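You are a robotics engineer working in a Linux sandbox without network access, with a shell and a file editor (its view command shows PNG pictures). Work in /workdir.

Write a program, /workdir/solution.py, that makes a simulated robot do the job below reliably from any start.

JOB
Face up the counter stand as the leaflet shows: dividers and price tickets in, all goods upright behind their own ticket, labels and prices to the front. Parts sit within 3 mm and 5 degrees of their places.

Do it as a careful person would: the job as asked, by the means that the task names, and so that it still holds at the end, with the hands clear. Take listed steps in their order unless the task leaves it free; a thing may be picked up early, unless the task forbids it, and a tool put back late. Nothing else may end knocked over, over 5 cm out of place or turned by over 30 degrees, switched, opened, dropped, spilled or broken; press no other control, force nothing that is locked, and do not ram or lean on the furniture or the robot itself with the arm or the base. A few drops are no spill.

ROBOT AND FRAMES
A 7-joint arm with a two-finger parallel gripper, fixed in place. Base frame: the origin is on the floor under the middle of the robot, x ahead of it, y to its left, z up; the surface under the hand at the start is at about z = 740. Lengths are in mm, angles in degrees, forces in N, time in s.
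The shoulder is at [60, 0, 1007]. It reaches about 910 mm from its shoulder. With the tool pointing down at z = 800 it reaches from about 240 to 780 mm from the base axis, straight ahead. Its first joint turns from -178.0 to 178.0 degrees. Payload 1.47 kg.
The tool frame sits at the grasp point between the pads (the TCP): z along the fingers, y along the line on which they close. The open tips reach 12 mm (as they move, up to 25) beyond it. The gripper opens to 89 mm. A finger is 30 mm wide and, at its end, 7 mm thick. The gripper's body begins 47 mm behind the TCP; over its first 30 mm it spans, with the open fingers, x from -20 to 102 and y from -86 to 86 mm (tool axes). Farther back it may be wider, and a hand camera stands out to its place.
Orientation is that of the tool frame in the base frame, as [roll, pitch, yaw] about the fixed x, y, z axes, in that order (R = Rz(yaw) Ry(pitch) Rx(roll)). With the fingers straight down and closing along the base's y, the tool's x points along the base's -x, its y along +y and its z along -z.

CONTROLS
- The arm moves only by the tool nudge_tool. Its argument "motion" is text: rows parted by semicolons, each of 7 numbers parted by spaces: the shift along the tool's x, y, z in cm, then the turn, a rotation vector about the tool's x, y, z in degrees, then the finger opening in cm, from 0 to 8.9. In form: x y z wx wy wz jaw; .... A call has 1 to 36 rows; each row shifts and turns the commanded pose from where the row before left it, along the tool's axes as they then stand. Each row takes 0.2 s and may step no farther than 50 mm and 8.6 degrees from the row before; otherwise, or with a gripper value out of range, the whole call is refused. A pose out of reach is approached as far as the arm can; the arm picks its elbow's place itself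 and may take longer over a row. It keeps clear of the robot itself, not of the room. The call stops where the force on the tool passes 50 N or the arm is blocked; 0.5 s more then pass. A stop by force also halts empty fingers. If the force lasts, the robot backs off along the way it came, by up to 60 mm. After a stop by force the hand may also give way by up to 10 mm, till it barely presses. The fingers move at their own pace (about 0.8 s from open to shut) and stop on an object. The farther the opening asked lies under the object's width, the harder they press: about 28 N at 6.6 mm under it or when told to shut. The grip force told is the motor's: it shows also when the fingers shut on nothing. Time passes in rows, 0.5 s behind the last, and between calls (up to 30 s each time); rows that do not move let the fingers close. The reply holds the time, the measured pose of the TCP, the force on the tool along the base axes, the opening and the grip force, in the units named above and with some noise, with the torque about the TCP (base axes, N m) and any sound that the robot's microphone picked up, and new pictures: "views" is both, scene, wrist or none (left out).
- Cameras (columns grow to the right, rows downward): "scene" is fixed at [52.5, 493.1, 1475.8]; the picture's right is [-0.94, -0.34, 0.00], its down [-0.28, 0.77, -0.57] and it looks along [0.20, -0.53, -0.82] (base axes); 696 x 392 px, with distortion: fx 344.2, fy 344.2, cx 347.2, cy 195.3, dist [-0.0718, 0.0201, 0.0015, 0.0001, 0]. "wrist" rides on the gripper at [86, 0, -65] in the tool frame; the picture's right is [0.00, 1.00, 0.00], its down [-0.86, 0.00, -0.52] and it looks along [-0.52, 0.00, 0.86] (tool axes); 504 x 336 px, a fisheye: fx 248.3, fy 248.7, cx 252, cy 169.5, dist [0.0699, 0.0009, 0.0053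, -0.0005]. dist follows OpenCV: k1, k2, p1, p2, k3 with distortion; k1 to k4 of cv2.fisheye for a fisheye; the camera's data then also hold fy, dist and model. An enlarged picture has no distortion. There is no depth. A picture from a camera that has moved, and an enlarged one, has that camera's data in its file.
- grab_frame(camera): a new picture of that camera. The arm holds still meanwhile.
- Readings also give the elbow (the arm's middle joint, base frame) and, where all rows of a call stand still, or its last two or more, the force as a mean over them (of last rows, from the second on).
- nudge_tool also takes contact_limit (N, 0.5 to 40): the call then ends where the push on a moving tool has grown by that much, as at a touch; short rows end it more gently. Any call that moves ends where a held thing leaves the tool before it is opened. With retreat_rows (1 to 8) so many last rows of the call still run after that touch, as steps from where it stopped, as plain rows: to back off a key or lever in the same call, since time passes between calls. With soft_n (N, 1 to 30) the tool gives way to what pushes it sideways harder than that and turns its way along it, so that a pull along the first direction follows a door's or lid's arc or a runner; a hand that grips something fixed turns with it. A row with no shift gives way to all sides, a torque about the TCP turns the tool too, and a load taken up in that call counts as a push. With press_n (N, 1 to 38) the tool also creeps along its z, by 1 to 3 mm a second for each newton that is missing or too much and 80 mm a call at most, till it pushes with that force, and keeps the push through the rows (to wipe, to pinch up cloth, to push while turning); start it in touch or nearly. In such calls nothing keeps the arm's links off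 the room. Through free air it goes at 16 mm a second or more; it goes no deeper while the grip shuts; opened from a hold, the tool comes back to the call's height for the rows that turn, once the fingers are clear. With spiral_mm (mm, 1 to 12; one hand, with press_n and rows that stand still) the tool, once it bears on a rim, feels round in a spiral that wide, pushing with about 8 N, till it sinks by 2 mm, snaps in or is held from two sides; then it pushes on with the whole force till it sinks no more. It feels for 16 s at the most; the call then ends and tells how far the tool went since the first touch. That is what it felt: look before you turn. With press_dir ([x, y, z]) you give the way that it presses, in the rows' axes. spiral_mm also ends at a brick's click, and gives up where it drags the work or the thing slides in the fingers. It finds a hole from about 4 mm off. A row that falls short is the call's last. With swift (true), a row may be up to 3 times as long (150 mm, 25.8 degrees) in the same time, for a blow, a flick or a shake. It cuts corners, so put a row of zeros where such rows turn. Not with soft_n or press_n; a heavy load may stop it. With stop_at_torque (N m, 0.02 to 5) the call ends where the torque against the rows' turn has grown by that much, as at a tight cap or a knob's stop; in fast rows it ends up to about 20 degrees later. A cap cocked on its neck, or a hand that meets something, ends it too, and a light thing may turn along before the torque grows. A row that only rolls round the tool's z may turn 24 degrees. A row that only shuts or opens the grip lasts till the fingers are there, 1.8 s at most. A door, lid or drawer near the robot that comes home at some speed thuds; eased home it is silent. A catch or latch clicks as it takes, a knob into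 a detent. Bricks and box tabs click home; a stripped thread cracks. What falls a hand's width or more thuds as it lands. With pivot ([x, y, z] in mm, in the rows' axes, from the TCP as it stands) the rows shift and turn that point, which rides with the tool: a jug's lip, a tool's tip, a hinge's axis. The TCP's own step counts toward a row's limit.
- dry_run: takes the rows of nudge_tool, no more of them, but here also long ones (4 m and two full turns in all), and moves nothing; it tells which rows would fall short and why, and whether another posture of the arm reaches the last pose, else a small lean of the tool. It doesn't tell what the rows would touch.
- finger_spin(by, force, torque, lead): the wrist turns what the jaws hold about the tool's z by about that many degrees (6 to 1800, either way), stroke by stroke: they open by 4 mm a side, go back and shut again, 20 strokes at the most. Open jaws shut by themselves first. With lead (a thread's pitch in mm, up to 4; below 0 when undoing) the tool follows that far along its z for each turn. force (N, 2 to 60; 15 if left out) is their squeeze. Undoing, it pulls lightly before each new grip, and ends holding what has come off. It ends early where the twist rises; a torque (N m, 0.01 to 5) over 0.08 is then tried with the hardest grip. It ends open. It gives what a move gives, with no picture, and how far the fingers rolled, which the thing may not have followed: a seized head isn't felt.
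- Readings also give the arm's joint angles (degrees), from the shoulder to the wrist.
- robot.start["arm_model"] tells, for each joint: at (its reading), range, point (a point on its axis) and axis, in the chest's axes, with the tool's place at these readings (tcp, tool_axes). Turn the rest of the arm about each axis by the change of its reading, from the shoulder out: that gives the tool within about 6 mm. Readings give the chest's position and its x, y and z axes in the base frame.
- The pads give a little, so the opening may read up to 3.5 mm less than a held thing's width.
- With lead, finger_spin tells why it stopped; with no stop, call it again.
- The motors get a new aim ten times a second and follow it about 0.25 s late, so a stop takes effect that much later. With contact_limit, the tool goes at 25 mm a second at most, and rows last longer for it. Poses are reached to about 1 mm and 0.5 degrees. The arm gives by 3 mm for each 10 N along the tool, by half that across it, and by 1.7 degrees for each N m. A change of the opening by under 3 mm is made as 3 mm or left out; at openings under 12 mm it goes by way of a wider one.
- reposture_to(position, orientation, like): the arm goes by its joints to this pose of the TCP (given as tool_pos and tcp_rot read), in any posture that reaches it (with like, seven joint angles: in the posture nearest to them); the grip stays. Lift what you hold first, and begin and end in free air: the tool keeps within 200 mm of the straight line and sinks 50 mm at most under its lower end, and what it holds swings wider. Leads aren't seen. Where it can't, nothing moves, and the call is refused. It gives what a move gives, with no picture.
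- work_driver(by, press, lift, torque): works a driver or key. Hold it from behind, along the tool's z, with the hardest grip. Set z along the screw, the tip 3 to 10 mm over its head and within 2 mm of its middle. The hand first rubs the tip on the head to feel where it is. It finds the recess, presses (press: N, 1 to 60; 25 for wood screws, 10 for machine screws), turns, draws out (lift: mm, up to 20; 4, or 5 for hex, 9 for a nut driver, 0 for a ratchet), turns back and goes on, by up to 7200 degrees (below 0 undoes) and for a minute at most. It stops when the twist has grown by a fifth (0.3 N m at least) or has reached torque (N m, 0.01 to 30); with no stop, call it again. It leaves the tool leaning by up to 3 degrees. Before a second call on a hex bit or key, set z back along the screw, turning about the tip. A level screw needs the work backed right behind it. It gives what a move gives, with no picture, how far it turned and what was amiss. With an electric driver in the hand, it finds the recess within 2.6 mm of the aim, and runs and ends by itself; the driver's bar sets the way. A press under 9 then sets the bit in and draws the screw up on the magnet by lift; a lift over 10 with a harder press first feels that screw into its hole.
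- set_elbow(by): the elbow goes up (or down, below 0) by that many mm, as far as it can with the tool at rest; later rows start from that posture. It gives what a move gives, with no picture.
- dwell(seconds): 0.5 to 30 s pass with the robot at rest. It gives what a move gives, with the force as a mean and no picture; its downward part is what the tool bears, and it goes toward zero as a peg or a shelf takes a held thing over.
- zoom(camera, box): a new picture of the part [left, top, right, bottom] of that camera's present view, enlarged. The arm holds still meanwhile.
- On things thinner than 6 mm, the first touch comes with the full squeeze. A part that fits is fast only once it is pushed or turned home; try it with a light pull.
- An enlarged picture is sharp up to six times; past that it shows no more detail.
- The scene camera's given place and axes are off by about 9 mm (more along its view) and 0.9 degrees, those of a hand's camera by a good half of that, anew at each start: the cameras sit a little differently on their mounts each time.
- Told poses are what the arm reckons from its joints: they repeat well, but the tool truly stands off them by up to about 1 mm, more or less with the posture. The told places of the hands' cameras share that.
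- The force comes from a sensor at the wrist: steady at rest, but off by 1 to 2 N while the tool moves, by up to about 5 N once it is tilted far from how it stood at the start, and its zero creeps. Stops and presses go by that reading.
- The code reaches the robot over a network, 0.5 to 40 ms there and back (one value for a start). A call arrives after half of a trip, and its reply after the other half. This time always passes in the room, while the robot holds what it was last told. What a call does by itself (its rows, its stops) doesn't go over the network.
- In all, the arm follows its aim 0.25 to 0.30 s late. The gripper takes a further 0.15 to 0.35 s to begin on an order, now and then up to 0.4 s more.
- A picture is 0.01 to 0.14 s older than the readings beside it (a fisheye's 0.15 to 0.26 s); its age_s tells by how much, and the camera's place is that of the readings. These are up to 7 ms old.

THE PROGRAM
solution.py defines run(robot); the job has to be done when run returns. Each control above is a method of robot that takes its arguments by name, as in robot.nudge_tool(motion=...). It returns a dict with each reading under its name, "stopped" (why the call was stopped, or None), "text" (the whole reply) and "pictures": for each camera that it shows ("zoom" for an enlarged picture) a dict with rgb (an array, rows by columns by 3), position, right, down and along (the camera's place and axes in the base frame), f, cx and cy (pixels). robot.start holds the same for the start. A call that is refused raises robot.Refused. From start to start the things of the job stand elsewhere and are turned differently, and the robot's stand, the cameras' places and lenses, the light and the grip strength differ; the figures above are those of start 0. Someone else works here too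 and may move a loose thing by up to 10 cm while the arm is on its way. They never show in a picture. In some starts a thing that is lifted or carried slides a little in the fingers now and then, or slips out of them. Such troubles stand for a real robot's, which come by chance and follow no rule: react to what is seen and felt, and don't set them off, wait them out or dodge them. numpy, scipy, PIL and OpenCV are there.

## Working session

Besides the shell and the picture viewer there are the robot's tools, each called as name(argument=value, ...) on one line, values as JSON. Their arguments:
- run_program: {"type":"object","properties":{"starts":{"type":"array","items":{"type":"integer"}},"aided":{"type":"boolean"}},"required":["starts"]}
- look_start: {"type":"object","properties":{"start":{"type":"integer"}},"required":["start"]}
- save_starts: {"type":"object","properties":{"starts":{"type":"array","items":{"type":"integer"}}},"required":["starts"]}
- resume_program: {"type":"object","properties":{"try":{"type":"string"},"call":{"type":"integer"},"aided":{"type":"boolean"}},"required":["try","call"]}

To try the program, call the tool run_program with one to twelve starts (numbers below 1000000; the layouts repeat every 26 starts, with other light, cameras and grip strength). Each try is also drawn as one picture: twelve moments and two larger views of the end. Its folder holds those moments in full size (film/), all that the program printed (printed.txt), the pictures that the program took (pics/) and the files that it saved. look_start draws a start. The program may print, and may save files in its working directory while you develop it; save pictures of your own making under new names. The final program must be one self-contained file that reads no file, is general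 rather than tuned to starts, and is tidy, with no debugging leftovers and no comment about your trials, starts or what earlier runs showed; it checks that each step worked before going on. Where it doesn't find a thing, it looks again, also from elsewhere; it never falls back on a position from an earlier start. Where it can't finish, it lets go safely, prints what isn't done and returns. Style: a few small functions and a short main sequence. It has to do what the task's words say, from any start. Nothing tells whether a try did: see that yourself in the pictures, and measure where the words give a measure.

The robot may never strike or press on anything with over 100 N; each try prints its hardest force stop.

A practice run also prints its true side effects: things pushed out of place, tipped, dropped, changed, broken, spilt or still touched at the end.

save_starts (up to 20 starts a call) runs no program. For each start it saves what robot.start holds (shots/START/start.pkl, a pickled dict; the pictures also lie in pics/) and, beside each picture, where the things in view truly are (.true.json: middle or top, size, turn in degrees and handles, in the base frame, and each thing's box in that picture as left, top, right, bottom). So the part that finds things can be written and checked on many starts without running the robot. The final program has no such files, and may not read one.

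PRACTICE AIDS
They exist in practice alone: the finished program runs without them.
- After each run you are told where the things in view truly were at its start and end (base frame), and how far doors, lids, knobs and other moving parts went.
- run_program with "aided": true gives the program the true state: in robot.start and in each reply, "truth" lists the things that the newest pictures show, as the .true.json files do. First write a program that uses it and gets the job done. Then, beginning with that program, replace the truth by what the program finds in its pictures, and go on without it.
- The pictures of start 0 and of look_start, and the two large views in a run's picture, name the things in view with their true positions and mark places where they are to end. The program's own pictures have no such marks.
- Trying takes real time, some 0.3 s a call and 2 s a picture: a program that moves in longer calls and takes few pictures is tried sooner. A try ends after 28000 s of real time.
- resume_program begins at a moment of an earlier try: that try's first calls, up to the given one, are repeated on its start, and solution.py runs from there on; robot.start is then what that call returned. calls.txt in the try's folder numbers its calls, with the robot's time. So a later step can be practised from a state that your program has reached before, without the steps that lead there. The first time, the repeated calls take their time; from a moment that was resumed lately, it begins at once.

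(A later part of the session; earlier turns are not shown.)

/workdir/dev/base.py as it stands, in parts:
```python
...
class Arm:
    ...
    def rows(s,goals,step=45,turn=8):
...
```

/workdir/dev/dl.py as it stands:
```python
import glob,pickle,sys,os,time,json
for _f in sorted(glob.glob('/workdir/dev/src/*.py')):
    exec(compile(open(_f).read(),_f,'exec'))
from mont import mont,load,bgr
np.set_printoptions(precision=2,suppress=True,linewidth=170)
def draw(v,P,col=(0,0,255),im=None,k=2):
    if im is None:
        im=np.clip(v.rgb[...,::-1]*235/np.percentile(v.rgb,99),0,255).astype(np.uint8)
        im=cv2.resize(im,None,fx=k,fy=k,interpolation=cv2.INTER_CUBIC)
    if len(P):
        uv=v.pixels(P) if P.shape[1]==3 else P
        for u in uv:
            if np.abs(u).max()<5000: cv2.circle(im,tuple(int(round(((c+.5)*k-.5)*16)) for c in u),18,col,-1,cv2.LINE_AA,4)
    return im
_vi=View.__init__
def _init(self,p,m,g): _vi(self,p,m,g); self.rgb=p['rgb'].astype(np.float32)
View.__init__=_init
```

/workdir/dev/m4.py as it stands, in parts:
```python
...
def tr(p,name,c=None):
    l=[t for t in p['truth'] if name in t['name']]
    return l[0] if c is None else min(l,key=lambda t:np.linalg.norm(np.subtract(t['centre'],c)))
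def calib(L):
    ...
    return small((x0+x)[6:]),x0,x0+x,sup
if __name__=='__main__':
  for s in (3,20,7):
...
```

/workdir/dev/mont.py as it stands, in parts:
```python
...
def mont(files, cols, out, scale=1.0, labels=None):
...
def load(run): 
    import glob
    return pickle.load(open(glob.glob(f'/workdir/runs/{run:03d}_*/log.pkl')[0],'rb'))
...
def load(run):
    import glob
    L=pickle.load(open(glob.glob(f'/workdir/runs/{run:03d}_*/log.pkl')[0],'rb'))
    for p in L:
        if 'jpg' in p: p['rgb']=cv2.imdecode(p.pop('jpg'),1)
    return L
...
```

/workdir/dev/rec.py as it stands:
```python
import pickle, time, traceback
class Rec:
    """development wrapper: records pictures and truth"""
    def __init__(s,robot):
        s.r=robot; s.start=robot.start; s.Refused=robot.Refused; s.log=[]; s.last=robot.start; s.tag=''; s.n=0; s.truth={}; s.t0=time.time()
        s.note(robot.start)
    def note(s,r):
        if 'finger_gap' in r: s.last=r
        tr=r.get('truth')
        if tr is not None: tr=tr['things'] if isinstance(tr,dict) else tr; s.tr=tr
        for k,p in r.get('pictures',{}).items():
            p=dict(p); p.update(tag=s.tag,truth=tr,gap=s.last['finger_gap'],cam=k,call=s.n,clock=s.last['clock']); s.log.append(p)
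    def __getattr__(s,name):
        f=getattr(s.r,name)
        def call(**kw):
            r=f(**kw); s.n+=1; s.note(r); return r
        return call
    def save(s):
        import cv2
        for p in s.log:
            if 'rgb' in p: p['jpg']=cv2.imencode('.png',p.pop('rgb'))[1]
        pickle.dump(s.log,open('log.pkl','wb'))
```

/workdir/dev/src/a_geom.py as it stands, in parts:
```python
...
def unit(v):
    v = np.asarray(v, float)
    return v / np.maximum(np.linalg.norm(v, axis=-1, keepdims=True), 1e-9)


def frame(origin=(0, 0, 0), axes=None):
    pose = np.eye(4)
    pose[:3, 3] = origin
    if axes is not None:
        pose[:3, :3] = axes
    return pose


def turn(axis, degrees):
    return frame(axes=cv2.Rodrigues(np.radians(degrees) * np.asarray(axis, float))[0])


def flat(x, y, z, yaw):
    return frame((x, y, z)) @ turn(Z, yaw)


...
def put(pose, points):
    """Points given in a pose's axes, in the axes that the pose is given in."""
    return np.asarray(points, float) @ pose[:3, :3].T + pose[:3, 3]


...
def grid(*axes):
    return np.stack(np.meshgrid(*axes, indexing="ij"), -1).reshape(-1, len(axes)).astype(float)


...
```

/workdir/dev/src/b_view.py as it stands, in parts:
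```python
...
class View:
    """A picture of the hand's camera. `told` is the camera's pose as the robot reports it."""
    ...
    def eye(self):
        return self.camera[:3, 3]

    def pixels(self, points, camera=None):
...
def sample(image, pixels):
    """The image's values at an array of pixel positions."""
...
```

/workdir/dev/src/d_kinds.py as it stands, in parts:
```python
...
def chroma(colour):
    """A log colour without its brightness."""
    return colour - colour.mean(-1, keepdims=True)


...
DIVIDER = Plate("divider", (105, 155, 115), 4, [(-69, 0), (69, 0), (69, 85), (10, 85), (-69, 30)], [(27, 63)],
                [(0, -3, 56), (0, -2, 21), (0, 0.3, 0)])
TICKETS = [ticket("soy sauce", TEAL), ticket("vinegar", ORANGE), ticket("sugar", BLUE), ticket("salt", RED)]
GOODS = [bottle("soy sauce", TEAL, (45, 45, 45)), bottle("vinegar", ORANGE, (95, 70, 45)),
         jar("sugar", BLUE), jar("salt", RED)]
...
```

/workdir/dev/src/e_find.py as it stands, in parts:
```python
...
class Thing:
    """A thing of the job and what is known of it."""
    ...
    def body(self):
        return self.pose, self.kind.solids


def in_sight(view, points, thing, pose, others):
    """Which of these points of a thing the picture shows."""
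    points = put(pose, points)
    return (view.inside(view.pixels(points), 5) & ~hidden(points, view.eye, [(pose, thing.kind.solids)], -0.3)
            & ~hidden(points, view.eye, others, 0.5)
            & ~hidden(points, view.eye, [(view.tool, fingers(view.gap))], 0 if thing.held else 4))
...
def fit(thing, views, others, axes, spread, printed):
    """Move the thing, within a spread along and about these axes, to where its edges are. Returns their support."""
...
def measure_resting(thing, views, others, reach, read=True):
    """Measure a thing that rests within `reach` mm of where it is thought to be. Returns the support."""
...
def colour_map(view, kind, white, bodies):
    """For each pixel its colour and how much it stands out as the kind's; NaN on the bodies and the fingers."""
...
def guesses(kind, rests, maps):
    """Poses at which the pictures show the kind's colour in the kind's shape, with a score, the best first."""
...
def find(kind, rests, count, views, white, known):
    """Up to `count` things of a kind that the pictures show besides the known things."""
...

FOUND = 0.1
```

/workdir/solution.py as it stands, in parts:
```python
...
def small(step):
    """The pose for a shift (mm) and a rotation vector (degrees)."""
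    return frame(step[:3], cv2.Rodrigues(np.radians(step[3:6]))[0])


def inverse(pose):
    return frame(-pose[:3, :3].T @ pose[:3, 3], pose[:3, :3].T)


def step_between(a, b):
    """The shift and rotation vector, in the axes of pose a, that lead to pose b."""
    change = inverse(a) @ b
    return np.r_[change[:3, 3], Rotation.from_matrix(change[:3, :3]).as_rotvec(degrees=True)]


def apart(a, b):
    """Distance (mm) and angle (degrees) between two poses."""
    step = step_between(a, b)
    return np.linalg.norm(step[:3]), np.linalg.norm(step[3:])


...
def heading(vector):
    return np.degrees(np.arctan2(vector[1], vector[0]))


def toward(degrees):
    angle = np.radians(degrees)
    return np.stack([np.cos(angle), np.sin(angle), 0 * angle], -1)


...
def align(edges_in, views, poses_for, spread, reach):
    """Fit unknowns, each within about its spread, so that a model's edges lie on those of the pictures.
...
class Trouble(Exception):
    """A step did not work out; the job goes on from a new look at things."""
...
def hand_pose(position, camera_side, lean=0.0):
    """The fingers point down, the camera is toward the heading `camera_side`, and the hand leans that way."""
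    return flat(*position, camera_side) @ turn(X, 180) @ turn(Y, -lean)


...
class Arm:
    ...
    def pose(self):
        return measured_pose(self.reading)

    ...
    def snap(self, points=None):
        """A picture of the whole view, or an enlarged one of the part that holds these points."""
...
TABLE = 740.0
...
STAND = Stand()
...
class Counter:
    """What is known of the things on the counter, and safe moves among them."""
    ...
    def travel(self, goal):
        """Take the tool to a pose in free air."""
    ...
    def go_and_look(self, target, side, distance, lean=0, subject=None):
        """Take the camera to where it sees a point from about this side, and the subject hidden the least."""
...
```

View /workdir/dev/a.png

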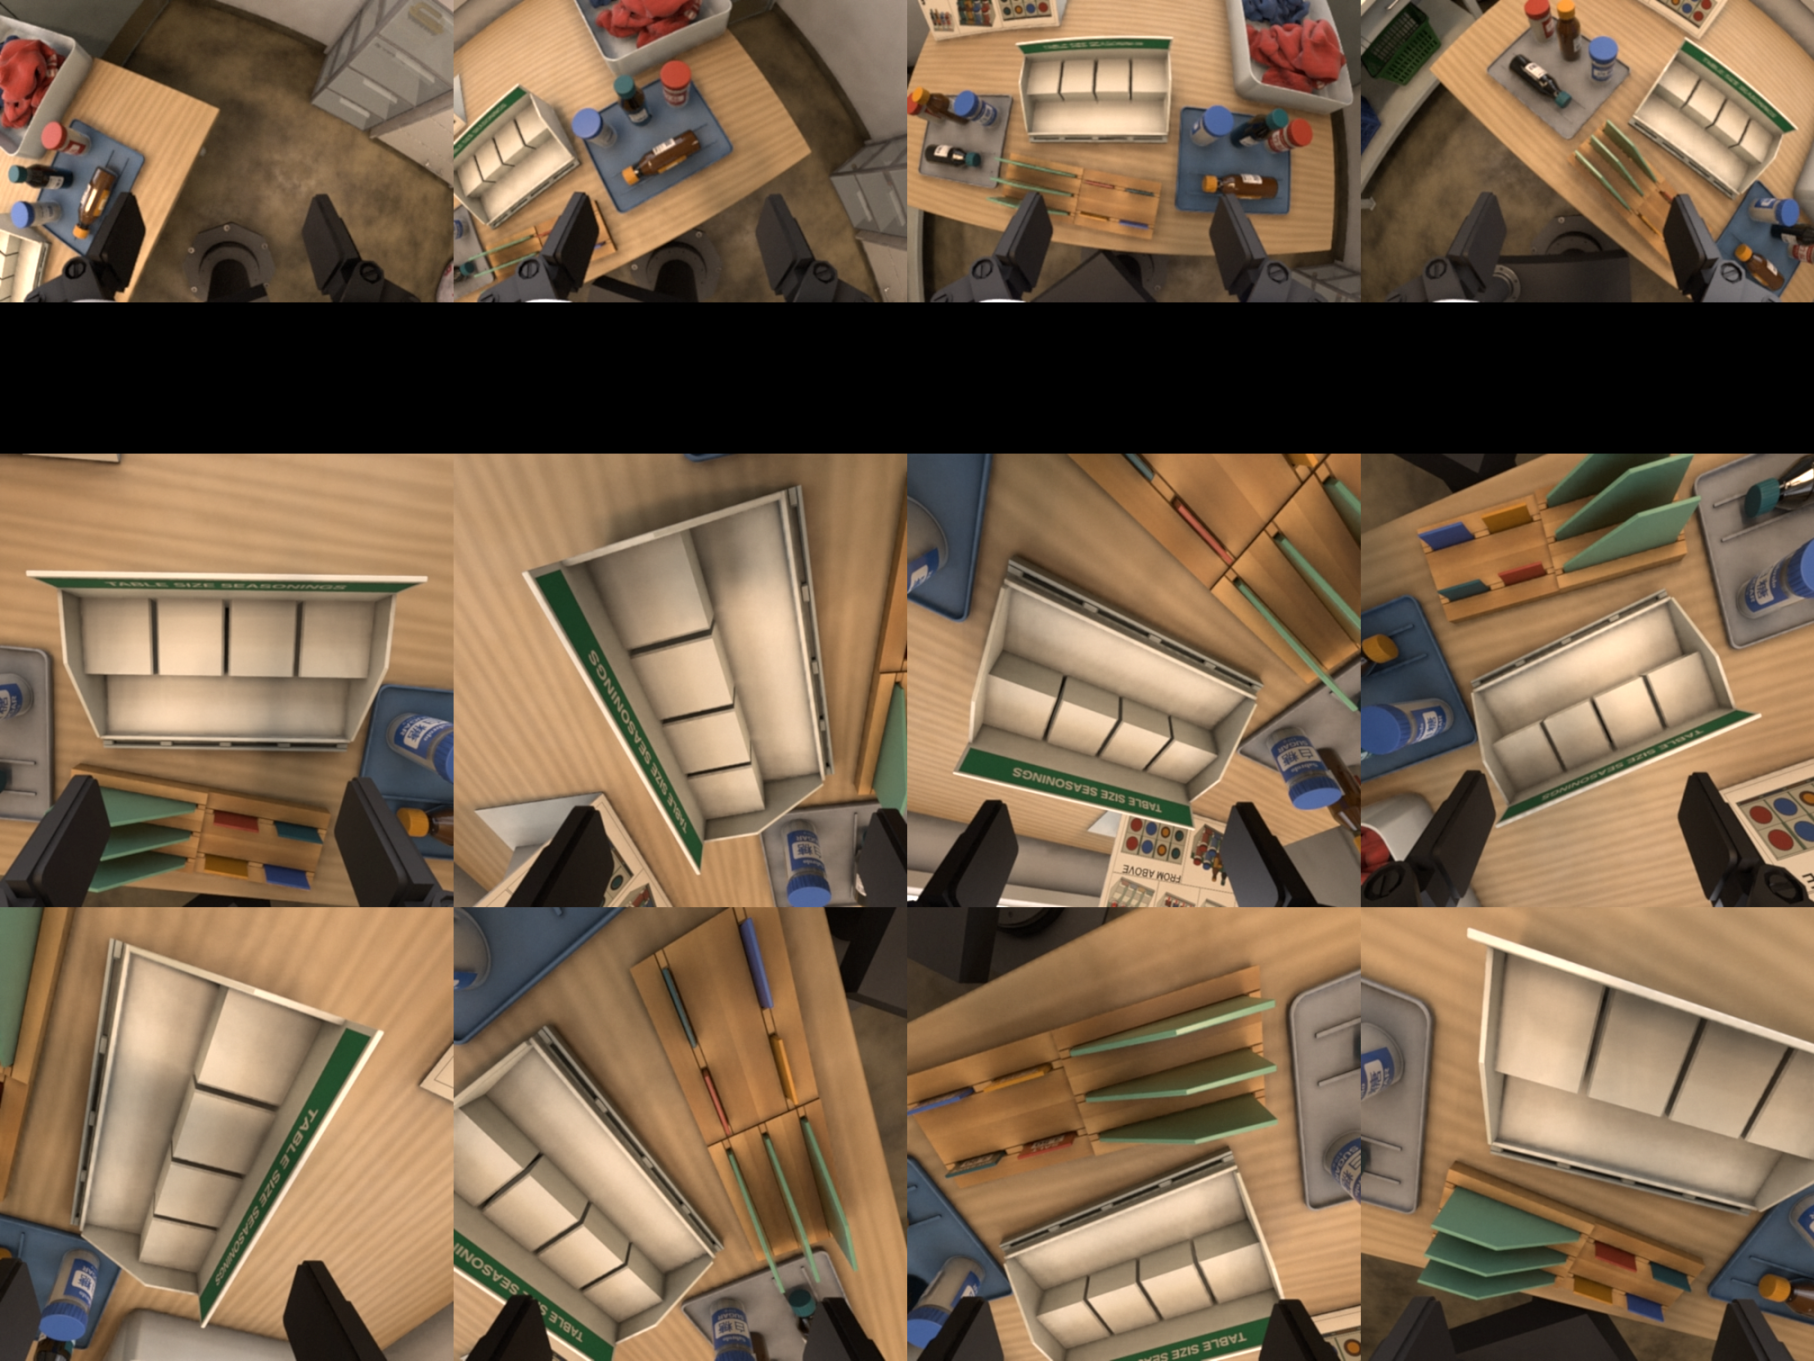

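```bash
cd /workdir/dev; cat > t_white.py <<'E'
from dl import *
import m4
for s in (14,2,4,21,7,20):
    L=load(13,s); V=[View(p,np.eye(4),89) for p in L if p['tag']=='survey']; C=[View(p,np.eye(4),89) for p in L if p['tag']=='cal']
    t=m4.tr([p for p in L if p['tag']=='cal'][0],'stand'); S=flat(*t['centre'][:2],740,t['yaw'])
    P=put(S,np.r_[grid(range(-120,121,10),(20,40,60),[56]),grid(range(-120,121,10),(-40,-20),[6])])
    w=chroma(np.median(np.concatenate([sample(v.log,v.pixels(P)) for v in C]),0))
    F=grid((-8,0,8),(-44.5,44.5),(-20,-12,-4,4))
    f=np.concatenate([sample(cv2.blur(v.rgb,(5,5)),v.pixels(put(v.tool,F))) for v in V])
    allp=np.concatenate([v.log.reshape(-1,3) for v in V]); b=allp.min(1); top=allp[b>np.percentile(b,98)]
    print(s,w,'finger',np.median(f,0),chroma(np.log(np.median(f,0)))-w,'bright',chroma(np.median(top,0))-w,'gray',chroma(allp.mean(0))-w)
E
python t_white.py; python - <<'E'
import sys; sys.path.insert(0,'/workdir/dev')
from mont import load
L=load(13,14)
for t in L[4]['truth']: print(t)
E
```

```text
14 [ 0.16  0.01 -0.17] finger [23.91 20.01 17.52] [ 0.01 -0.03  0.02] bright [-0.01 -0.    0.01] gray [ 0.05  0.   -0.05]
2 [-0.04  0.02  0.02] finger [20.65 21.5  21.48] [ 0.01 -0.01 -0.  ] bright [-0.   -0.01  0.01] gray [ 0.09  0.01 -0.11]
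4 [ 0.03  0.03 -0.06] finger [19.92 21.65 22.39] [-0.09 -0.01  0.11] bright [-0.01 -0.    0.02] gray [ 0.04  0.   -0.04]
21 [ 0.01  0.03 -0.03] finger [26.07 27.65 27.18] [-0.04 -0.    0.04] bright [-0.   -0.01  0.01] gray [ 0.05  0.01 -0.06]
7 [ 0.05  0.03 -0.08] finger [24.17 25.02 25.18] [-0.07 -0.03  0.1 ] bright [-0.01 -0.01  0.01] gray [ 0.04  0.01 -0.05]
20 [ 0.02  0.02 -0.04] finger [29.29 29.88 22.86] [ 0.05  0.08 -0.13] bright [-0.01 -0.    0.01] gray [ 0.04  0.01 -0.05]
{'name': 'counter stand', 'centre': [344.0, 452.0, 802.0], 'size': [280.0, 160.0, 125.0], 'yaw': -40.0, 'tilt': 0, 'foot_top_z': [740.0, 865.0]}
{'name': 'lane divider', 'centre': [123.0, 367.0, 787.0], 'size': [4.0, 138.0, 85.0], 'yaw': 40.0, 'tilt': 0, 'foot_top_z': [745.0, 830.0]}
{'name': 'lane divider', 'centre': [151.0, 390.0, 787.0], 'size': [4.0, 138.0, 85.0], 'yaw': 40.0, 'tilt': 0, 'foot_top_z': [745.0, 830.0]}
{'name': 'lane divider', 'centre': [178.0, 413.0, 787.0], 'size': [4.0, 138.0, 85.0], 'yaw': 40.0, 'tilt': 0, 'foot_top_z': [745.0, 830.0]}
{'name': 'soy sauce price ticket', 'centre': [296.0, 262.0, 764.0], 'size': [52.0, 3.0, 38.0], 'yaw': -50.0, 'tilt': 0, 'foot_top_z': [745.0, 783.0]}
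{'name': 'small soy sauce bottle', 'centre': [14.0, 580.0, 767.0], 'size': [46.0, 46.0, 150.0], 'yaw': 45.0, 'tilt': 90, 'foot_top_z': [735.0, 798.0]}
{'name': 'small soy sauce bottle', 'centre': [527.0, 209.0, 819.0], 'size': [46.0, 46.0, 150.0], 'yaw': 125.0, 'tilt': 0, 'foot_top_z': [744.0, 894.0]}
{'name': 'vinegar price ticket', 'centre': [203.0, 280.0, 764.0], 'size': [52.0, 3.0, 38.0], 'yaw': -50.0, 'tilt': 0, 'foot_top_z': [745.0, 783.0]}
{'name': 'small vinegar bottle', 'centre': [81.0, 654.0, 819.0], 'size': [46.0, 46.0, 150.0], 'yaw': -120.0, 'tilt': 0, 'foot_top_z': [744.0, 894.0]}
{'name': 'small vinegar bottle', 'centre': [453.0, 141.0, 767.0], 'size': [46.0, 46.0, 150.0], 'yaw': -135.0, 'tilt': 90, 'foot_top_z': [735.0, 798.0]}
{'name': 'sugar price ticket', 'centre': [250.0, 223.0, 764.0], 'size': [52.0, 3.0, 38.0], 'yaw': -50.0, 'tilt': 0, 'foot_top_z': [745.0, 783.0]}
{'name': 'small sugar jar', 'centre': [141.0, 595.0, 795.0], 'size': [51.0, 51.0, 102.0], 'yaw': 15.0, 'tilt': 0, 'foot_top_z': [744.0, 846.0]}
{'name': 'small sugar jar', 'centre': [467.0, 268.0, 795.0], 'size': [51.0, 51.0, 102.0], 'yaw': 175.0, 'tilt': 0, 'foot_top_z': [744.0, 846.0]}
{'name': 'salt price ticket', 'centre': [249.0, 318.0, 764.0], 'size': [52.0, 3.0, 38.0], 'yaw': -50.0, 'tilt': 0, 'foot_top_z': [745.0, 783.0]}
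{'name': 'small salt jar', 'centre': [22.0, 713.0, 795.0], 'size': [51.0, 51.0, 102.0], 'yaw': 85.0, 'tilt': 0, 'foot_top_z': [744.0, 846.0]}
{'name': 'small salt jar', 'centre': [586.0, 149.0, 795.0], 'size': [51.0, 51.0, 102.0], 'yaw': -100.0, 'tilt': 0, 'foot_top_z': [744.0, 846.0]}
```

```bash
cd /workdir/dev; cat > src/g_survey.py <<'E'
# ---------------------------------------------------------------- the first look round

def white_of(views):
    """The colour that white has in these pictures."""
    pixels = np.concatenate([view.log.reshape(-1, 3) for view in views])
    least = pixels.min(1)
    return chroma(np.median(pixels[least >= np.percentile(least, 98)], 0))


def sweep(counter, bearings):
    """Pictures of the counter from high up, at these bearings from the robot."""
    views = []
    for bearing in bearings:
        spot = counter.arm.kinematics.shoulder * (1, 1, 0) + 340 * toward(bearing) + (TABLE + 330) * Z
        counter.travel(hand_pose(spot, bearing, -47))
        views.append(counter.arm.snap())
    return views


def look_round(counter, middle, radius, sides, distance=340):
    """Pictures of a patch of the counter from several sides; side 0 is the one away from the robot."""
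    views = []
    for side in sides:
        counter.go_and_look(middle, heading(middle - counter.arm.kinematics.shoulder) + side, distance, 5)
        views.append(counter.arm.snap(middle + radius * toward(np.arange(0, 360, 30))))
    return views


def calibrate(counter):
    """Learn how the camera sits on the hand by looking at the stand from all round. Returns the pictures."""
    arm, stand = counter.arm, counter.stand
    views, seen = [], []
    for side, lean in ((180, -20), (75, 0), (25, 12), (-25, -20), (-75, 0)):
        counter.go_and_look(stand.middle, heading(-stand.pose[:3, 1]) + side, 290, lean)
        views.append(arm.snap(stand.corners(5)))
        alone = Thing(STAND, stand.pose)
        if fit(alone, views[-1:], [], stand.pose, (12, 12, 6, 1, 1, 3), False) < SEEN:
            raise Trouble("the stand is not where it was seen")
        seen.append(alone.pose)

    def poses_for(state):
        return [view.camera @ inverse(view.camera @ small(state[6:])) @ stand.pose @ small(state[:6]) for view in views]

    def misfit(state):
        steps = [step_between(a, b) * (1, 1, 0.5, 2, 2, 2) for a, b in zip(seen, poses_for(state))]
        return np.r_[np.ravel(steps), state * (0, 0, 0.5, 9, 9, 0, 0.05, 0.05, 0.05, 0.3, 0.3, 0.3)]

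    rough = optimize.least_squares(misfit, np.zeros(12), loss="soft_l1").x
    fine, support = align(functools.partial(edges_in_sight, stand, [], False), views,
                          lambda state: poses_for(rough + state), (5, 5, 1, 0.1, 0.1, 1, 5, 5, 5, 1, 1, 1), 2)
    if support < 0.75:
        raise Trouble("the pictures of the stand do not agree")
    stand.pose = stand.pose @ small((rough + fine)[:6])
    arm.mount = arm.mount @ small((rough + fine)[6:])
    return views
E
python - <<'E'
import re
p='/workdir/dev/src/e_find.py'; s=open(p).read()
s=s.replace('''        return self.pose, self.kind.solids

''','''        return self.pose, self.kind.solids

    def corners(self, margin):
        """The corners of a box round the thing."""
        points = np.concatenate([solid.hull.points for solid in self.kind.solids])
        return put(self.pose, grid(*zip(points.min(0) - margin, points.max(0) + margin)))

''',1)
s=s.replace("FOUND = 0.1\n","FOUND = 0.1\nSEEN = 0.5\n")
open(p,'w').write(s)
E
cat > x8.py <<'E'
def run(robot):
    robot=Rec(robot); c=Counter(robot); arm=c.arm
    robot.tag='survey'; V=sweep(c,(-15,18,51,84)); c.white=white_of(V)
    things=[]
    for p in robot.log:
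        for t in p['truth'] or []:
            if not any(t['name']==u['name'] and np.linalg.norm(np.subtract(t['centre'],u['centre']))<10 for u in things): things.append(t)
    st=[t for t in things if 'stand' in t['name']][0]; S=flat(*st['centre'][:2],740,st['yaw'])
    f=find(STAND,STAND.rests,1,V,c.white,[])
    print('stand',[np.round(step_between(S,t.pose),1) for t in f])
    c.stand=f[0] if f and apart(f[0].pose,S)[0]<20 else Thing(STAND,S)
    c.stand.pose=flat(*c.stand.pose[:2,3],740,heading(c.stand.pose[:3,0]))
    c.things=[c.stand]; robot.tag='cal'
    try: calibrate(c)
    except Trouble as e: print(e)
    print(np.round(step_between(S,c.stand.pose),1),np.round(step_between(np.eye(4),arm.mount),1))
    m=np.mean([t['centre'] for t in things if 'ticket' not in t['name']],0); m[2]=770
    robot.tag='close'; look_round(c,m,180,(-140,140,0))
    robot.log[0]['mount']=arm.mount; robot.save()
E
cd ..; cat dev/src/*.py dev/rec.py dev/x8.py > solution.py
```

```text
(no output)
```

run_program(starts=[26,27,29,31,32,35,36,37], aided=true)

```text
start 26: the program ran to its end; ended at 57 s after 40 calls; force stops 0; side effects: none; picture: runs/014_start26/film.png
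truly, at the start (base frame, mm): counter stand middle [510.0, 126.0, 802.0], turned -88.0 degrees; lane divider middle [291.0, 218.0, 787.0], turned 4.0 degrees; lane divider middle [327.0, 221.0, 787.0], turned 4.0 degrees; lane divider middle [363.0, 224.0, 787.0], turned 4.0 degrees; soy sauce price ticket middle [372.0, 32.0, 764.0], turned -86.0 degrees; small soy sauce bottle middle [370.0, 450.0, 767.0], turned 0.0 degrees; small soy sauce bottle middle [470.0, -175.0, 819.0], turned 80.0 degrees; vinegar price ticket middle [306.0, 101.0, 764.0], turned -86.0 degrees; small vinegar bottle middle [470.0, 455.0, 819.0], turned -165.0 degrees; small vinegar bottle middle [370.0, -170.0, 767.0], turned -180.0 degrees; sugar price ticket middle [312.0, 27.0, 764.0], turned -86.0 degrees; small sugar jar middle [470.0, 371.0, 795.0], turned -30.0 degrees; small sugar jar middle [470.0, -91.0, 795.0], turned 130.0 degrees; salt price ticket middle [366.0, 106.0, 764.0], turned -86.0 degrees; small salt jar middle [470.0, 539.0, 795.0], turned 40.0 degrees; small salt jar middle [496.0, -262.0, 795.0], turned -86.0 degrees
truly, at the end (base frame, mm): counter stand middle [510.0, 126.0, 802.0], turned -88.0 degrees; lane divider middle [291.0, 218.0, 787.0], turned 4.0 degrees; lane divider middle [327.0, 221.0, 787.0], turned 4.0 degrees; lane divider middle [363.0, 224.0, 787.0], turned 4.0 degrees; soy sauce price ticket middle [372.0, 32.0, 764.0], turned -86.0 degrees; small soy sauce bottle middle [370.0, 450.0, 767.0], turned 0.0 degrees; small soy sauce bottle middle [470.0, -175.0, 819.0], turned 80.0 degrees; vinegar price ticket middle [306.0, 101.0, 764.0], turned -86.0 degrees; small vinegar bottle middle [470.0, 455.0, 819.0], turned -165.0 degrees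; small vinegar bottle middle [370.0, -170.0, 767.0], turned -180.0 degrees; sugar price ticket middle [312.0, 27.0, 764.0], turned -86.0 degrees; small sugar jar middle [470.0, 371.0, 795.0], turned -30.0 degrees; small sugar jar middle [470.0, -91.0, 795.0], turned 130.0 degrees; salt price ticket middle [366.0, 106.0, 764.0], turned -86.0 degrees; small salt jar middle [470.0, 539.0, 795.0], turned 40.0 degrees; small salt jar middle [496.0, -262.0, 795.0], turned -86.0 degrees
stand [array([ 5.8,  3.2,  6.4, -0. , -0. , -0.2])]
[-0.9  1.   0.4 -0.   0.  -0.4] [-3.7  1.4  6.9 -0.1 -0.6  0.2]

start 27: the program ran to its end; ended at 54 s after 39 calls; force stops 0; side effects: none; picture: runs/014_start27/film.png
truly, at the start (base frame, mm): counter stand middle [340.0, 484.0, 802.0], turned -53.0 degrees; lane divider middle [123.0, 368.0, 787.0], turned 47.0 degrees; lane divider middle [148.0, 394.0, 787.0], turned 47.0 degrees; lane divider middle [173.0, 420.0, 787.0], turned 47.0 degrees; soy sauce price ticket middle [308.0, 284.0, 764.0], turned -43.0 degrees; small soy sauce bottle middle [14.0, 580.0, 767.0], turned 45.0 degrees; small soy sauce bottle middle [527.0, 209.0, 819.0], turned 125.0 degrees; vinegar price ticket middle [213.0, 291.0, 764.0], turned -43.0 degrees; small vinegar bottle middle [81.0, 654.0, 819.0], turned -120.0 degrees; small vinegar bottle middle [453.0, 141.0, 767.0], turned -135.0 degrees; sugar price ticket middle [267.0, 240.0, 764.0], turned -43.0 degrees; small sugar jar middle [126.0, 590.0, 795.0], turned 91.0 degrees; small sugar jar middle [467.0, 268.0, 795.0], turned 175.0 degrees; salt price ticket middle [254.0, 335.0, 764.0], turned -43.0 degrees; small salt jar middle [22.0, 713.0, 795.0], turned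 85.0 degrees; small salt jar middle [586.0, 149.0, 795.0], turned -100.0 degrees
truly, at the end (base frame, mm): counter stand middle [340.0, 484.0, 802.0], turned -53.0 degrees; lane divider middle [123.0, 368.0, 787.0], turned 47.0 degrees; lane divider middle [148.0, 394.0, 787.0], turned 47.0 degrees; lane divider middle [173.0, 420.0, 787.0], turned 47.0 degrees; soy sauce price ticket middle [308.0, 284.0, 764.0], turned -43.0 degrees; small soy sauce bottle middle [14.0, 580.0, 767.0], turned 45.0 degrees; small soy sauce bottle middle [527.0, 209.0, 819.0], turned 125.0 degrees; vinegar price ticket middle [213.0, 291.0, 764.0], turned -43.0 degrees; small vinegar bottle middle [81.0, 654.0, 819.0], turned -120.0 degrees; small vinegar bottle middle [453.0, 141.0, 767.0], turned -135.0 degrees; sugar price ticket middle [267.0, 240.0, 764.0], turned -43.0 degrees; small sugar jar middle [126.0, 590.0, 795.0], turned 91.0 degrees; small sugar jar middle [467.0, 268.0, 795.0], turned 175.0 degrees; salt price ticket middle [254.0, 335.0, 764.0], turned -43.0 degrees; small salt jar middle [22.0, 713.0, 795.0], turned 85.0 degrees; small salt jar middle [586.0, 149.0, 795.0], turned -100.0 degrees
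stand [array([-0.8, -1.3,  3.8,  0. , -0. , -0.5])]
[ 1.4 -0.4 -0.3 -0.1 -0.  -0.6] [ 5.2  0.7  4.   0.1 -0.3  0. ]

start 29: the program ran to its end; ended at 54 s after 39 calls; force stops 0; side effects: none; picture: runs/014_start29/film.png
truly, at the start (base frame, mm): counter stand middle [317.0, 503.0, 802.0], turned -40.0 degrees; lane divider middle [94.0, 413.0, 787.0], turned 42.0 degrees; lane divider middle [121.0, 437.0, 787.0], turned 42.0 degrees; lane divider middle [148.0, 461.0, 787.0], turned 42.0 degrees; soy sauce price ticket middle [272.0, 314.0, 764.0], turned -48.0 degrees; small soy sauce bottle middle [-21.0, 615.0, 767.0], turned 45.0 degrees; small soy sauce bottle middle [491.0, 244.0, 819.0], turned 125.0 degrees; vinegar price ticket middle [178.0, 329.0, 764.0], turned -48.0 degrees; small vinegar bottle middle [46.0, 689.0, 819.0], turned -120.0 degrees; small vinegar bottle middle [417.0, 177.0, 767.0], turned -135.0 degrees; sugar price ticket middle [227.0, 274.0, 764.0], turned -48.0 degrees; small sugar jar middle [105.0, 630.0, 795.0], turned 15.0 degrees; small sugar jar middle [432.0, 303.0, 795.0], turned 175.0 degrees; salt price ticket middle [222.0, 369.0, 764.0], turned -48.0 degrees; small salt jar middle [-13.0, 749.0, 795.0], turned 85.0 degrees; small salt jar middle [551.0, 185.0, 795.0], turned -100.0 degrees
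truly, at the end (base frame, mm): counter stand middle [317.0, 503.0, 802.0], turned -40.0 degrees; lane divider middle [94.0, 413.0, 787.0], turned 42.0 degrees; lane divider middle [121.0, 437.0, 787.0], turned 42.0 degrees; lane divider middle [148.0, 461.0, 787.0], turned 42.0 degrees; soy sauce price ticket middle [272.0, 314.0, 764.0], turned -48.0 degrees; small soy sauce bottle middle [-21.0, 615.0, 767.0], turned 45.0 degrees; small soy sauce bottle middle [491.0, 244.0, 819.0], turned 125.0 degrees; vinegar price ticket middle [178.0, 329.0, 764.0], turned -48.0 degrees; small vinegar bottle middle [46.0, 689.0, 819.0], turned -120.0 degrees; small vinegar bottle middle [417.0, 177.0, 767.0], turned -135.0 degrees; sugar price ticket middle [227.0, 274.0, 764.0], turned -48.0 degrees; small sugar jar middle [105.0, 630.0, 795.0], turned 15.0 degrees; small sugar jar middle [432.0, 303.0, 795.0], turned 175.0 degrees; salt price ticket middle [222.0, 369.0, 764.0], turned -48.0 degrees; small salt jar middle [-13.0, 749.0, 795.0], turned 85.0 degrees; small salt jar middle [551.0, 185.0, 795.0], turned -100.0 degrees
stand []
[ 0.1  0.5  0.1 -0.  -0.   0. ] [-8.1  7.  -5.9  0.2  0.1  0.3]

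start 31: the program ran to its end; ended at 56 s after 39 calls; force stops 0; side effects: none; picture: runs/014_start31/film.png
truly, at the start (base frame, mm): counter stand middle [312.0, 484.0, 802.0], turned -40.0 degrees; lane divider middle [97.0, 404.0, 787.0], turned 47.0 degrees; lane divider middle [122.0, 431.0, 787.0], turned 47.0 degrees; lane divider middle [146.0, 457.0, 787.0], turned 47.0 degrees; soy sauce price ticket middle [283.0, 323.0, 764.0], turned -43.0 degrees; small soy sauce bottle middle [-21.0, 615.0, 767.0], turned 45.0 degrees; small soy sauce bottle middle [491.0, 244.0, 819.0], turned 125.0 degrees; vinegar price ticket middle [188.0, 329.0, 764.0], turned -43.0 degrees; small vinegar bottle middle [46.0, 689.0, 819.0], turned -120.0 degrees; small vinegar bottle middle [417.0, 177.0, 767.0], turned -135.0 degrees; sugar price ticket middle [243.0, 279.0, 764.0], turned -43.0 degrees; small sugar jar middle [105.0, 630.0, 795.0], turned 15.0 degrees; small sugar jar middle [432.0, 303.0, 795.0], turned 175.0 degrees; salt price ticket middle [229.0, 373.0, 764.0], turned -43.0 degrees; small salt jar middle [-13.0, 749.0, 795.0], turned 85.0 degrees; small salt jar middle [551.0, 185.0, 795.0], turned -100.0 degrees
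truly, at the end (base frame, mm): counter stand middle [312.0, 484.0, 802.0], turned -40.0 degrees; lane divider middle [97.0, 404.0, 787.0], turned 47.0 degrees; lane divider middle [122.0, 431.0, 787.0], turned 47.0 degrees; lane divider middle [146.0, 457.0, 787.0], turned 47.0 degrees; soy sauce price ticket middle [283.0, 323.0, 764.0], turned -43.0 degrees; small soy sauce bottle middle [-21.0, 615.0, 767.0], turned 45.0 degrees; small soy sauce bottle middle [491.0, 244.0, 819.0], turned 125.0 degrees; vinegar price ticket middle [188.0, 329.0, 764.0], turned -43.0 degrees; small vinegar bottle middle [46.0, 689.0, 819.0], turned -120.0 degrees; small vinegar bottle middle [417.0, 177.0, 767.0], turned -135.0 degrees; sugar price ticket middle [243.0, 279.0, 764.0], turned -43.0 degrees; small sugar jar middle [105.0, 630.0, 795.0], turned 15.0 degrees; small sugar jar middle [432.0, 303.0, 795.0], turned 175.0 degrees; salt price ticket middle [229.0, 373.0, 764.0], turned -43.0 degrees; small salt jar middle [-13.0, 749.0, 795.0], turned 85.0 degrees; small salt jar middle [551.0, 185.0, 795.0], turned -100.0 degrees
stand [array([-1.7, -3.9, 12.3,  0. , -0. ,  0.2])]
[-0.2  0.6 -0.2 -0.1 -0.   0. ] [ 0.2 -0.6 10.7  0.1  0.1  0.3]

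start 32: the program ran to its end; ended at 55 s after 39 calls; force stops 0; side effects: none; picture: runs/014_start32/film.png
truly, at the start (base frame, mm): counter stand middle [442.0, 511.0, 802.0], turned -26.0 degrees; lane divider middle [233.0, 395.0, 787.0], turned 45.0 degrees; lane divider middle [258.0, 421.0, 787.0], turned 45.0 degrees; lane divider middle [284.0, 446.0, 787.0], turned 45.0 degrees; soy sauce price ticket middle [415.0, 306.0, 764.0], turned -45.0 degrees; small soy sauce bottle middle [120.0, 615.0, 767.0], turned 45.0 degrees; small soy sauce bottle middle [633.0, 244.0, 819.0], turned 125.0 degrees; vinegar price ticket middle [320.0, 316.0, 764.0], turned -45.0 degrees; small vinegar bottle middle [187.0, 689.0, 819.0], turned -120.0 degrees; small vinegar bottle middle [559.0, 177.0, 767.0], turned -135.0 degrees; sugar price ticket middle [373.0, 264.0, 764.0], turned -45.0 degrees; small sugar jar middle [247.0, 630.0, 795.0], turned 15.0 degrees; small sugar jar middle [573.0, 303.0, 795.0], turned 175.0 degrees; salt price ticket middle [363.0, 358.0, 764.0], turned -45.0 degrees; small salt jar middle [128.0, 749.0, 795.0], turned 85.0 degrees; small salt jar middle [692.0, 185.0, 795.0], turned -100.0 degrees
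truly, at the end (base frame, mm): counter stand middle [442.0, 511.0, 802.0], turned -26.0 degrees; lane divider middle [233.0, 395.0, 787.0], turned 45.0 degrees; lane divider middle [258.0, 421.0, 787.0], turned 45.0 degrees; lane divider middle [284.0, 446.0, 787.0], turned 45.0 degrees; soy sauce price ticket middle [415.0, 306.0, 764.0], turned -45.0 degrees; small soy sauce bottle middle [120.0, 615.0, 767.0], turned 45.0 degrees; small soy sauce bottle middle [633.0, 244.0, 819.0], turned 125.0 degrees; vinegar price ticket middle [320.0, 316.0, 764.0], turned -45.0 degrees; small vinegar bottle middle [187.0, 689.0, 819.0], turned -120.0 degrees; small vinegar bottle middle [559.0, 177.0, 767.0], turned -135.0 degrees; sugar price ticket middle [373.0, 264.0, 764.0], turned -45.0 degrees; small sugar jar middle [247.0, 630.0, 795.0], turned 15.0 degrees; small sugar jar middle [573.0, 303.0, 795.0], turned 175.0 degrees; salt price ticket middle [363.0, 358.0, 764.0], turned -45.0 degrees; small salt jar middle [128.0, 749.0, 795.0], turned 85.0 degrees; small salt jar middle [692.0, 185.0, 795.0], turned -100.0 degrees
stand [array([ 2.8,  9.1,  2.7,  0. , -0. , -0.4])]
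[ 0.1 -0.8 -0.  -0.1 -0.   0.2] [-2.7  6.5  4.4 -0.3  0.3 -0.5]

start 35: the program ran to its end; ended at 56 s after 39 calls; force stops 0; side effects: none; picture: runs/014_start35/film.png
truly, at the start (base frame, mm): counter stand middle [484.0, 528.0, 802.0], turned -37.0 degrees; lane divider middle [267.0, 437.0, 787.0], turned 48.0 degrees; lane divider middle [291.0, 464.0, 787.0], turned 48.0 degrees; lane divider middle [315.0, 491.0, 787.0], turned 48.0 degrees; soy sauce price ticket middle [454.0, 357.0, 764.0], turned -42.0 degrees; small soy sauce bottle middle [156.0, 651.0, 767.0], turned 45.0 degrees; small soy sauce bottle middle [668.0, 279.0, 819.0], turned 125.0 degrees; vinegar price ticket middle [358.0, 362.0, 764.0], turned -42.0 degrees; small vinegar bottle middle [223.0, 725.0, 819.0], turned -120.0 degrees; small vinegar bottle middle [594.0, 212.0, 767.0], turned -135.0 degrees; sugar price ticket middle [413.0, 313.0, 764.0], turned -42.0 degrees; small sugar jar middle [282.0, 665.0, 795.0], turned 15.0 degrees; small sugar jar middle [609.0, 339.0, 795.0], turned 175.0 degrees; salt price ticket middle [399.0, 407.0, 764.0], turned -42.0 degrees; small salt jar middle [163.0, 784.0, 795.0], turned 85.0 degrees; small salt jar middle [728.0, 220.0, 795.0], turned -100.0 degrees
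truly, at the end (base frame, mm): counter stand middle [484.0, 528.0, 802.0], turned -37.0 degrees; lane divider middle [267.0, 437.0, 787.0], turned 48.0 degrees; lane divider middle [291.0, 464.0, 787.0], turned 48.0 degrees; lane divider middle [315.0, 491.0, 787.0], turned 48.0 degrees; soy sauce price ticket middle [454.0, 357.0, 764.0], turned -42.0 degrees; small soy sauce bottle middle [156.0, 651.0, 767.0], turned 45.0 degrees; small soy sauce bottle middle [668.0, 279.0, 819.0], turned 125.0 degrees; vinegar price ticket middle [358.0, 362.0, 764.0], turned -42.0 degrees; small vinegar bottle middle [223.0, 725.0, 819.0], turned -120.0 degrees; small vinegar bottle middle [594.0, 212.0, 767.0], turned -135.0 degrees; sugar price ticket middle [413.0, 313.0, 764.0], turned -42.0 degrees; small sugar jar middle [282.0, 665.0, 795.0], turned 15.0 degrees; small sugar jar middle [609.0, 339.0, 795.0], turned 175.0 degrees; salt price ticket middle [399.0, 407.0, 764.0], turned -42.0 degrees; small salt jar middle [163.0, 784.0, 795.0], turned 85.0 degrees; small salt jar middle [728.0, 220.0, 795.0], turned -100.0 degrees
stand [array([ -1.3, -12.4,   0.7,  -0. ,  -0. ,   0.2])]
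[ 0.7 -1.7  0.2 -0.1 -0.  -0.4] [ 0.2 -2.3 -0.4  0.8 -0.3  0.4]

start 36: the program ran to its end; ended at 54 s after 39 calls; force stops 0; side effects: none; picture: runs/014_start36/film.png
truly, at the start (base frame, mm): counter stand middle [397.0, 456.0, 802.0], turned -50.0 degrees; lane divider middle [197.0, 360.0, 787.0], turned 45.0 degrees; lane divider middle [223.0, 385.0, 787.0], turned 45.0 degrees; lane divider middle [248.0, 411.0, 787.0], turned 45.0 degrees; soy sauce price ticket middle [380.0, 271.0, 764.0], turned -45.0 degrees; small soy sauce bottle middle [85.0, 580.0, 767.0], turned 45.0 degrees; small soy sauce bottle middle [598.0, 209.0, 819.0], turned 125.0 degrees; vinegar price ticket middle [285.0, 281.0, 764.0], turned -45.0 degrees; small vinegar bottle middle [152.0, 654.0, 819.0], turned -120.0 degrees; small vinegar bottle middle [523.0, 141.0, 767.0], turned -135.0 degrees; sugar price ticket middle [337.0, 228.0, 764.0], turned -45.0 degrees; small sugar jar middle [211.0, 595.0, 795.0], turned 15.0 degrees; small sugar jar middle [538.0, 268.0, 795.0], turned 175.0 degrees; salt price ticket middle [327.0, 323.0, 764.0], turned -45.0 degrees; small salt jar middle [93.0, 713.0, 795.0], turned 85.0 degrees; small salt jar middle [657.0, 149.0, 795.0], turned -100.0 degrees
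truly, at the end (base frame, mm): counter stand middle [397.0, 456.0, 802.0], turned -50.0 degrees; lane divider middle [197.0, 360.0, 787.0], turned 45.0 degrees; lane divider middle [223.0, 385.0, 787.0], turned 45.0 degrees; lane divider middle [248.0, 411.0, 787.0], turned 45.0 degrees; soy sauce price ticket middle [380.0, 271.0, 764.0], turned -45.0 degrees; small soy sauce bottle middle [85.0, 580.0, 767.0], turned 45.0 degrees; small soy sauce bottle middle [598.0, 209.0, 819.0], turned 125.0 degrees; vinegar price ticket middle [285.0, 281.0, 764.0], turned -45.0 degrees; small vinegar bottle middle [152.0, 654.0, 819.0], turned -120.0 degrees; small vinegar bottle middle [523.0, 141.0, 767.0], turned -135.0 degrees; sugar price ticket middle [337.0, 228.0, 764.0], turned -45.0 degrees; small sugar jar middle [211.0, 595.0, 795.0], turned 15.0 degrees; small sugar jar middle [538.0, 268.0, 795.0], turned 175.0 degrees; salt price ticket middle [327.0, 323.0, 764.0], turned -45.0 degrees; small salt jar middle [93.0, 713.0, 795.0], turned 85.0 degrees; small salt jar middle [657.0, 149.0, 795.0], turned -100.0 degrees
stand [array([-2. , -2.2,  0.1,  0. , -0. , -0.2])]
[-0.1  0.2 -0.  -0.1 -0.   0. ] [ 5.4 -2.1 -1.2  0.  -0.2 -0.2]

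start 37: the program ran to its end; ended at 52 s after 39 calls; force stops 0; side effects: none; picture: runs/014_start37/film.png
truly, at the start (base frame, mm): counter stand middle [404.0, 472.0, 802.0], turned -60.0 degrees; lane divider middle [197.0, 360.0, 787.0], turned 45.0 degrees; lane divider middle [223.0, 385.0, 787.0], turned 45.0 degrees; lane divider middle [248.0, 411.0, 787.0], turned 45.0 degrees; soy sauce price ticket middle [380.0, 271.0, 764.0], turned -45.0 degrees; small soy sauce bottle middle [85.0, 580.0, 767.0], turned 45.0 degrees; small soy sauce bottle middle [597.0, 209.0, 819.0], turned 125.0 degrees; vinegar price ticket middle [285.0, 281.0, 764.0], turned -45.0 degrees; small vinegar bottle middle [152.0, 654.0, 819.0], turned -120.0 degrees; small vinegar bottle middle [523.0, 141.0, 767.0], turned -135.0 degrees; sugar price ticket middle [337.0, 228.0, 764.0], turned -45.0 degrees; small sugar jar middle [211.0, 595.0, 795.0], turned 15.0 degrees; small sugar jar middle [538.0, 268.0, 795.0], turned 175.0 degrees; salt price ticket middle [327.0, 323.0, 764.0], turned -45.0 degrees; small salt jar middle [93.0, 713.0, 795.0], turned 85.0 degrees; small salt jar middle [711.0, 99.0, 791.0], turned -115.0 degrees
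truly, at the end (base frame, mm): counter stand middle [404.0, 472.0, 802.0], turned -60.0 degrees; lane divider middle [197.0, 360.0, 787.0], turned 45.0 degrees; lane divider middle [223.0, 385.0, 787.0], turned 45.0 degrees; lane divider middle [248.0, 411.0, 787.0], turned 45.0 degrees; soy sauce price ticket middle [380.0, 271.0, 764.0], turned -45.0 degrees; small soy sauce bottle middle [85.0, 580.0, 767.0], turned 45.0 degrees; small soy sauce bottle middle [597.0, 209.0, 819.0], turned 125.0 degrees; vinegar price ticket middle [285.0, 281.0, 764.0], turned -45.0 degrees; small vinegar bottle middle [152.0, 654.0, 819.0], turned -120.0 degrees; small vinegar bottle middle [523.0, 141.0, 767.0], turned -135.0 degrees; sugar price ticket middle [337.0, 228.0, 764.0], turned -45.0 degrees; small sugar jar middle [211.0, 595.0, 795.0], turned 15.0 degrees; small sugar jar middle [538.0, 268.0, 795.0], turned 175.0 degrees; salt price ticket middle [327.0, 323.0, 764.0], turned -45.0 degrees; small salt jar middle [93.0, 713.0, 795.0], turned 85.0 degrees; small salt jar middle [711.0, 99.0, 791.0], turned -115.0 degrees
stand [array([-1. ,  2.2, -6.3, -0. ,  0. , -0.2])]
[ 0.4 -0.6 -0.1 -0.1 -0.  -0.2] [ 0.  -1.8 -5.7 -0.3 -0.1  0. ]
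```

```bash
cd /workdir/dev; cat > t_find.py <<'E'
from dl import *
import m4
KINDS=[(STAND,1)]+[(k,2) for k in GOODS[::-1]]+[(DIVIDER,3)]+[(k,1) for k in TICKETS]
SETS=[(13,s) for s in (14,2,4,21,7,20)]+[(14,s) for s in (26,27,29,31,32,35,36,37)]
def truths(L):
    T=[]
    for p in L:
        for t in p['truth'] or []:
            if not any(t['name']==u['name'] and np.linalg.norm(np.subtract(t['centre'],u['centre']))<10 for u in T): T.append(t)
    return T
def match(kind,T):
    w=kind.name.split(); return [t for t in T if all(x in t['name'] for x in w)]
def centre(th):
    P=np.concatenate([s.hull.points for s in th.kind.solids]); return put(th.pose,(P.min(0)+P.max(0))/2)
def true_thing(kind,t):
    P=np.concatenate([s.hull.points for s in kind.solids]); c=(P.min(0)+P.max(0))/2
    R=turn(Z,t['yaw']-90*('ticket' in kind.name))
    if t['tilt']>45: R=turn(Z,t['yaw'])@turn(X,90)
    return Thing(kind,frame(t['centre'])@R@frame(-c))
def data(r,s):
    L=load(r,s); f=f'/tmp/mount_{r}_{s}.npy'
    if 'mount' in L[0]: M=L[0]['mount']
    elif os.path.exists(f): M=np.load(f)
    else: M=m4.calib(L)[0]; np.save(f,M)
    W=lambda *tags,M=M:[View(p,M,89) for p in L if p['tag'] in tags]
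    return W,truths(L),white_of(W('survey'))
def report(kind,n,V,T,white,known):
    t0=time.time()
    alike = [thing.body for thing in known if unit(chroma(thing.kind.colour)) @ unit(chroma(kind.colour)) > 0.93]
    maps=[(v,colour_map(v,kind,white,alike)) for v in V]
    G=list(itertools.islice(guesses(kind,kind.rests[:1] if 'jar' in kind.name else kind.rests,maps),5+3*n)); t1=time.time(); s=''; best={}
    for sc,g in G:
        th=Thing(kind,g); sup=measure_resting(th,V,[k.body for k in known],8,read=False); tt=match(kind,T)
        d=[np.linalg.norm(centre(th)-t['centre']) for t in tt]; j=int(np.argmin(d))
        s+=f' {sc*100:.0f}/{sup*100:.0f}'+('' if th.upright else 'L')+(f'[{j}:{d[j]:.0f}]' if d[j]<20 else '')
        if d[j]<20 and sc*sup**2>best.get(j,(0,))[0]: best[j]=(sc*sup**2,th)
    known+=[b[1] for b in best.values()]
    print(f'{kind.name[:12]:12s} {t1-t0:.0f}+{time.time()-t1:.0f}s',s)
if __name__=='__main__':
  for r,s in SETS:
    W,T,white=data(r,s); print(s,white,end=' ')
    report(STAND,1,W('survey',M=np.eye(4)),T,white,[])
E
python t_find.py; cat > v1.py <<'E'
from t_find import *
ims=[]
W,T,white=data(14,29)
for v in W('survey',M=np.eye(4))[1:]:
    ims+=[draw(v,put(true_thing(STAND,match(STAND,T)[0]).pose,STAND.rows[:,:3]),k=1), np.dstack([np.nan_to_num(colour_map(v,STAND,white,[])[...,3],nan=.3)*255]*3).astype(np.uint8)]
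mont(ims,2,'a.png',1.3)
E
python v1.py
```

```text
14 [ 0.15  0.01 -0.16] stand        0+2s  36/51[0:7] 31/10 25/47[0:7] 24/13 24/10 24/13 21/18 21/16
2 [-0.04  0.01  0.02] stand        0+1s  33/75[0:9] 29/28 26/26 25/30 24/26 23/19 23/23 22/47[0:15]
4 [ 0.01  0.03 -0.04] stand        1+2s  58/14 41/82[0:8] 40/15 37/10 36/16 36/13 33/82[0:8] 32/14
21 [ 0.01  0.02 -0.03] stand        1+1s  43/42 43/46[0:14] 43/37 40/31 35/35 35/65[0:8] 34/50 33/54
7 [ 0.04  0.03 -0.07] stand        0+2s  59/70[0:8] 41/15[0:16] 38/11 37/25 34/12 33/47 32/15 32/27
20 [ 0.02  0.02 -0.04] stand        0+2s  45/36[0:11] 34/14 33/11 30/26 29/27 28/10 28/14 28/24
26 [ 0.02  0.   -0.02] stand        1+1s  44/53[0:9] 37/33 29/30[0:10] 29/16 28/17 28/8 26/39 25/18
27 [ 0.04  0.02 -0.06] stand        0+1s  47/18 43/65[0:4] 32/21 31/13 30/66[0:4] 29/19 28/11 28/14
29 [-0.02  0.01  0.02] stand        0+1s  44/45[0:16] 33/23 30/10 27/16 26/18 25/20 23/18 22/15
31 [-0.    0.01 -0.01] stand        0+2s  65/81[0:13] 42/9 41/11 38/42 37/19 35/42 35/10 33/11
32 [-0.06  0.03  0.03] stand        1+1s  80/35 73/76[0:10] 55/47 53/33 52/13 52/34 51/17 48/33
35 [-0.    0.04 -0.04] stand        1+1s  66/46 63/53 58/68[0:12] 51/52 49/71[0:12] 47/26 47/43 47/34
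36 [ 0.03  0.03 -0.05] stand        0+2s  51/20 47/54[0:3] 37/18 36/11 35/15 35/21 33/17 32/15
37 [ 0.05  0.02 -0.08] stand        0+1s  64/24 49/24 46/92[0:6] 46/27 40/25 39/25 39/26 36/92[0:6]
```

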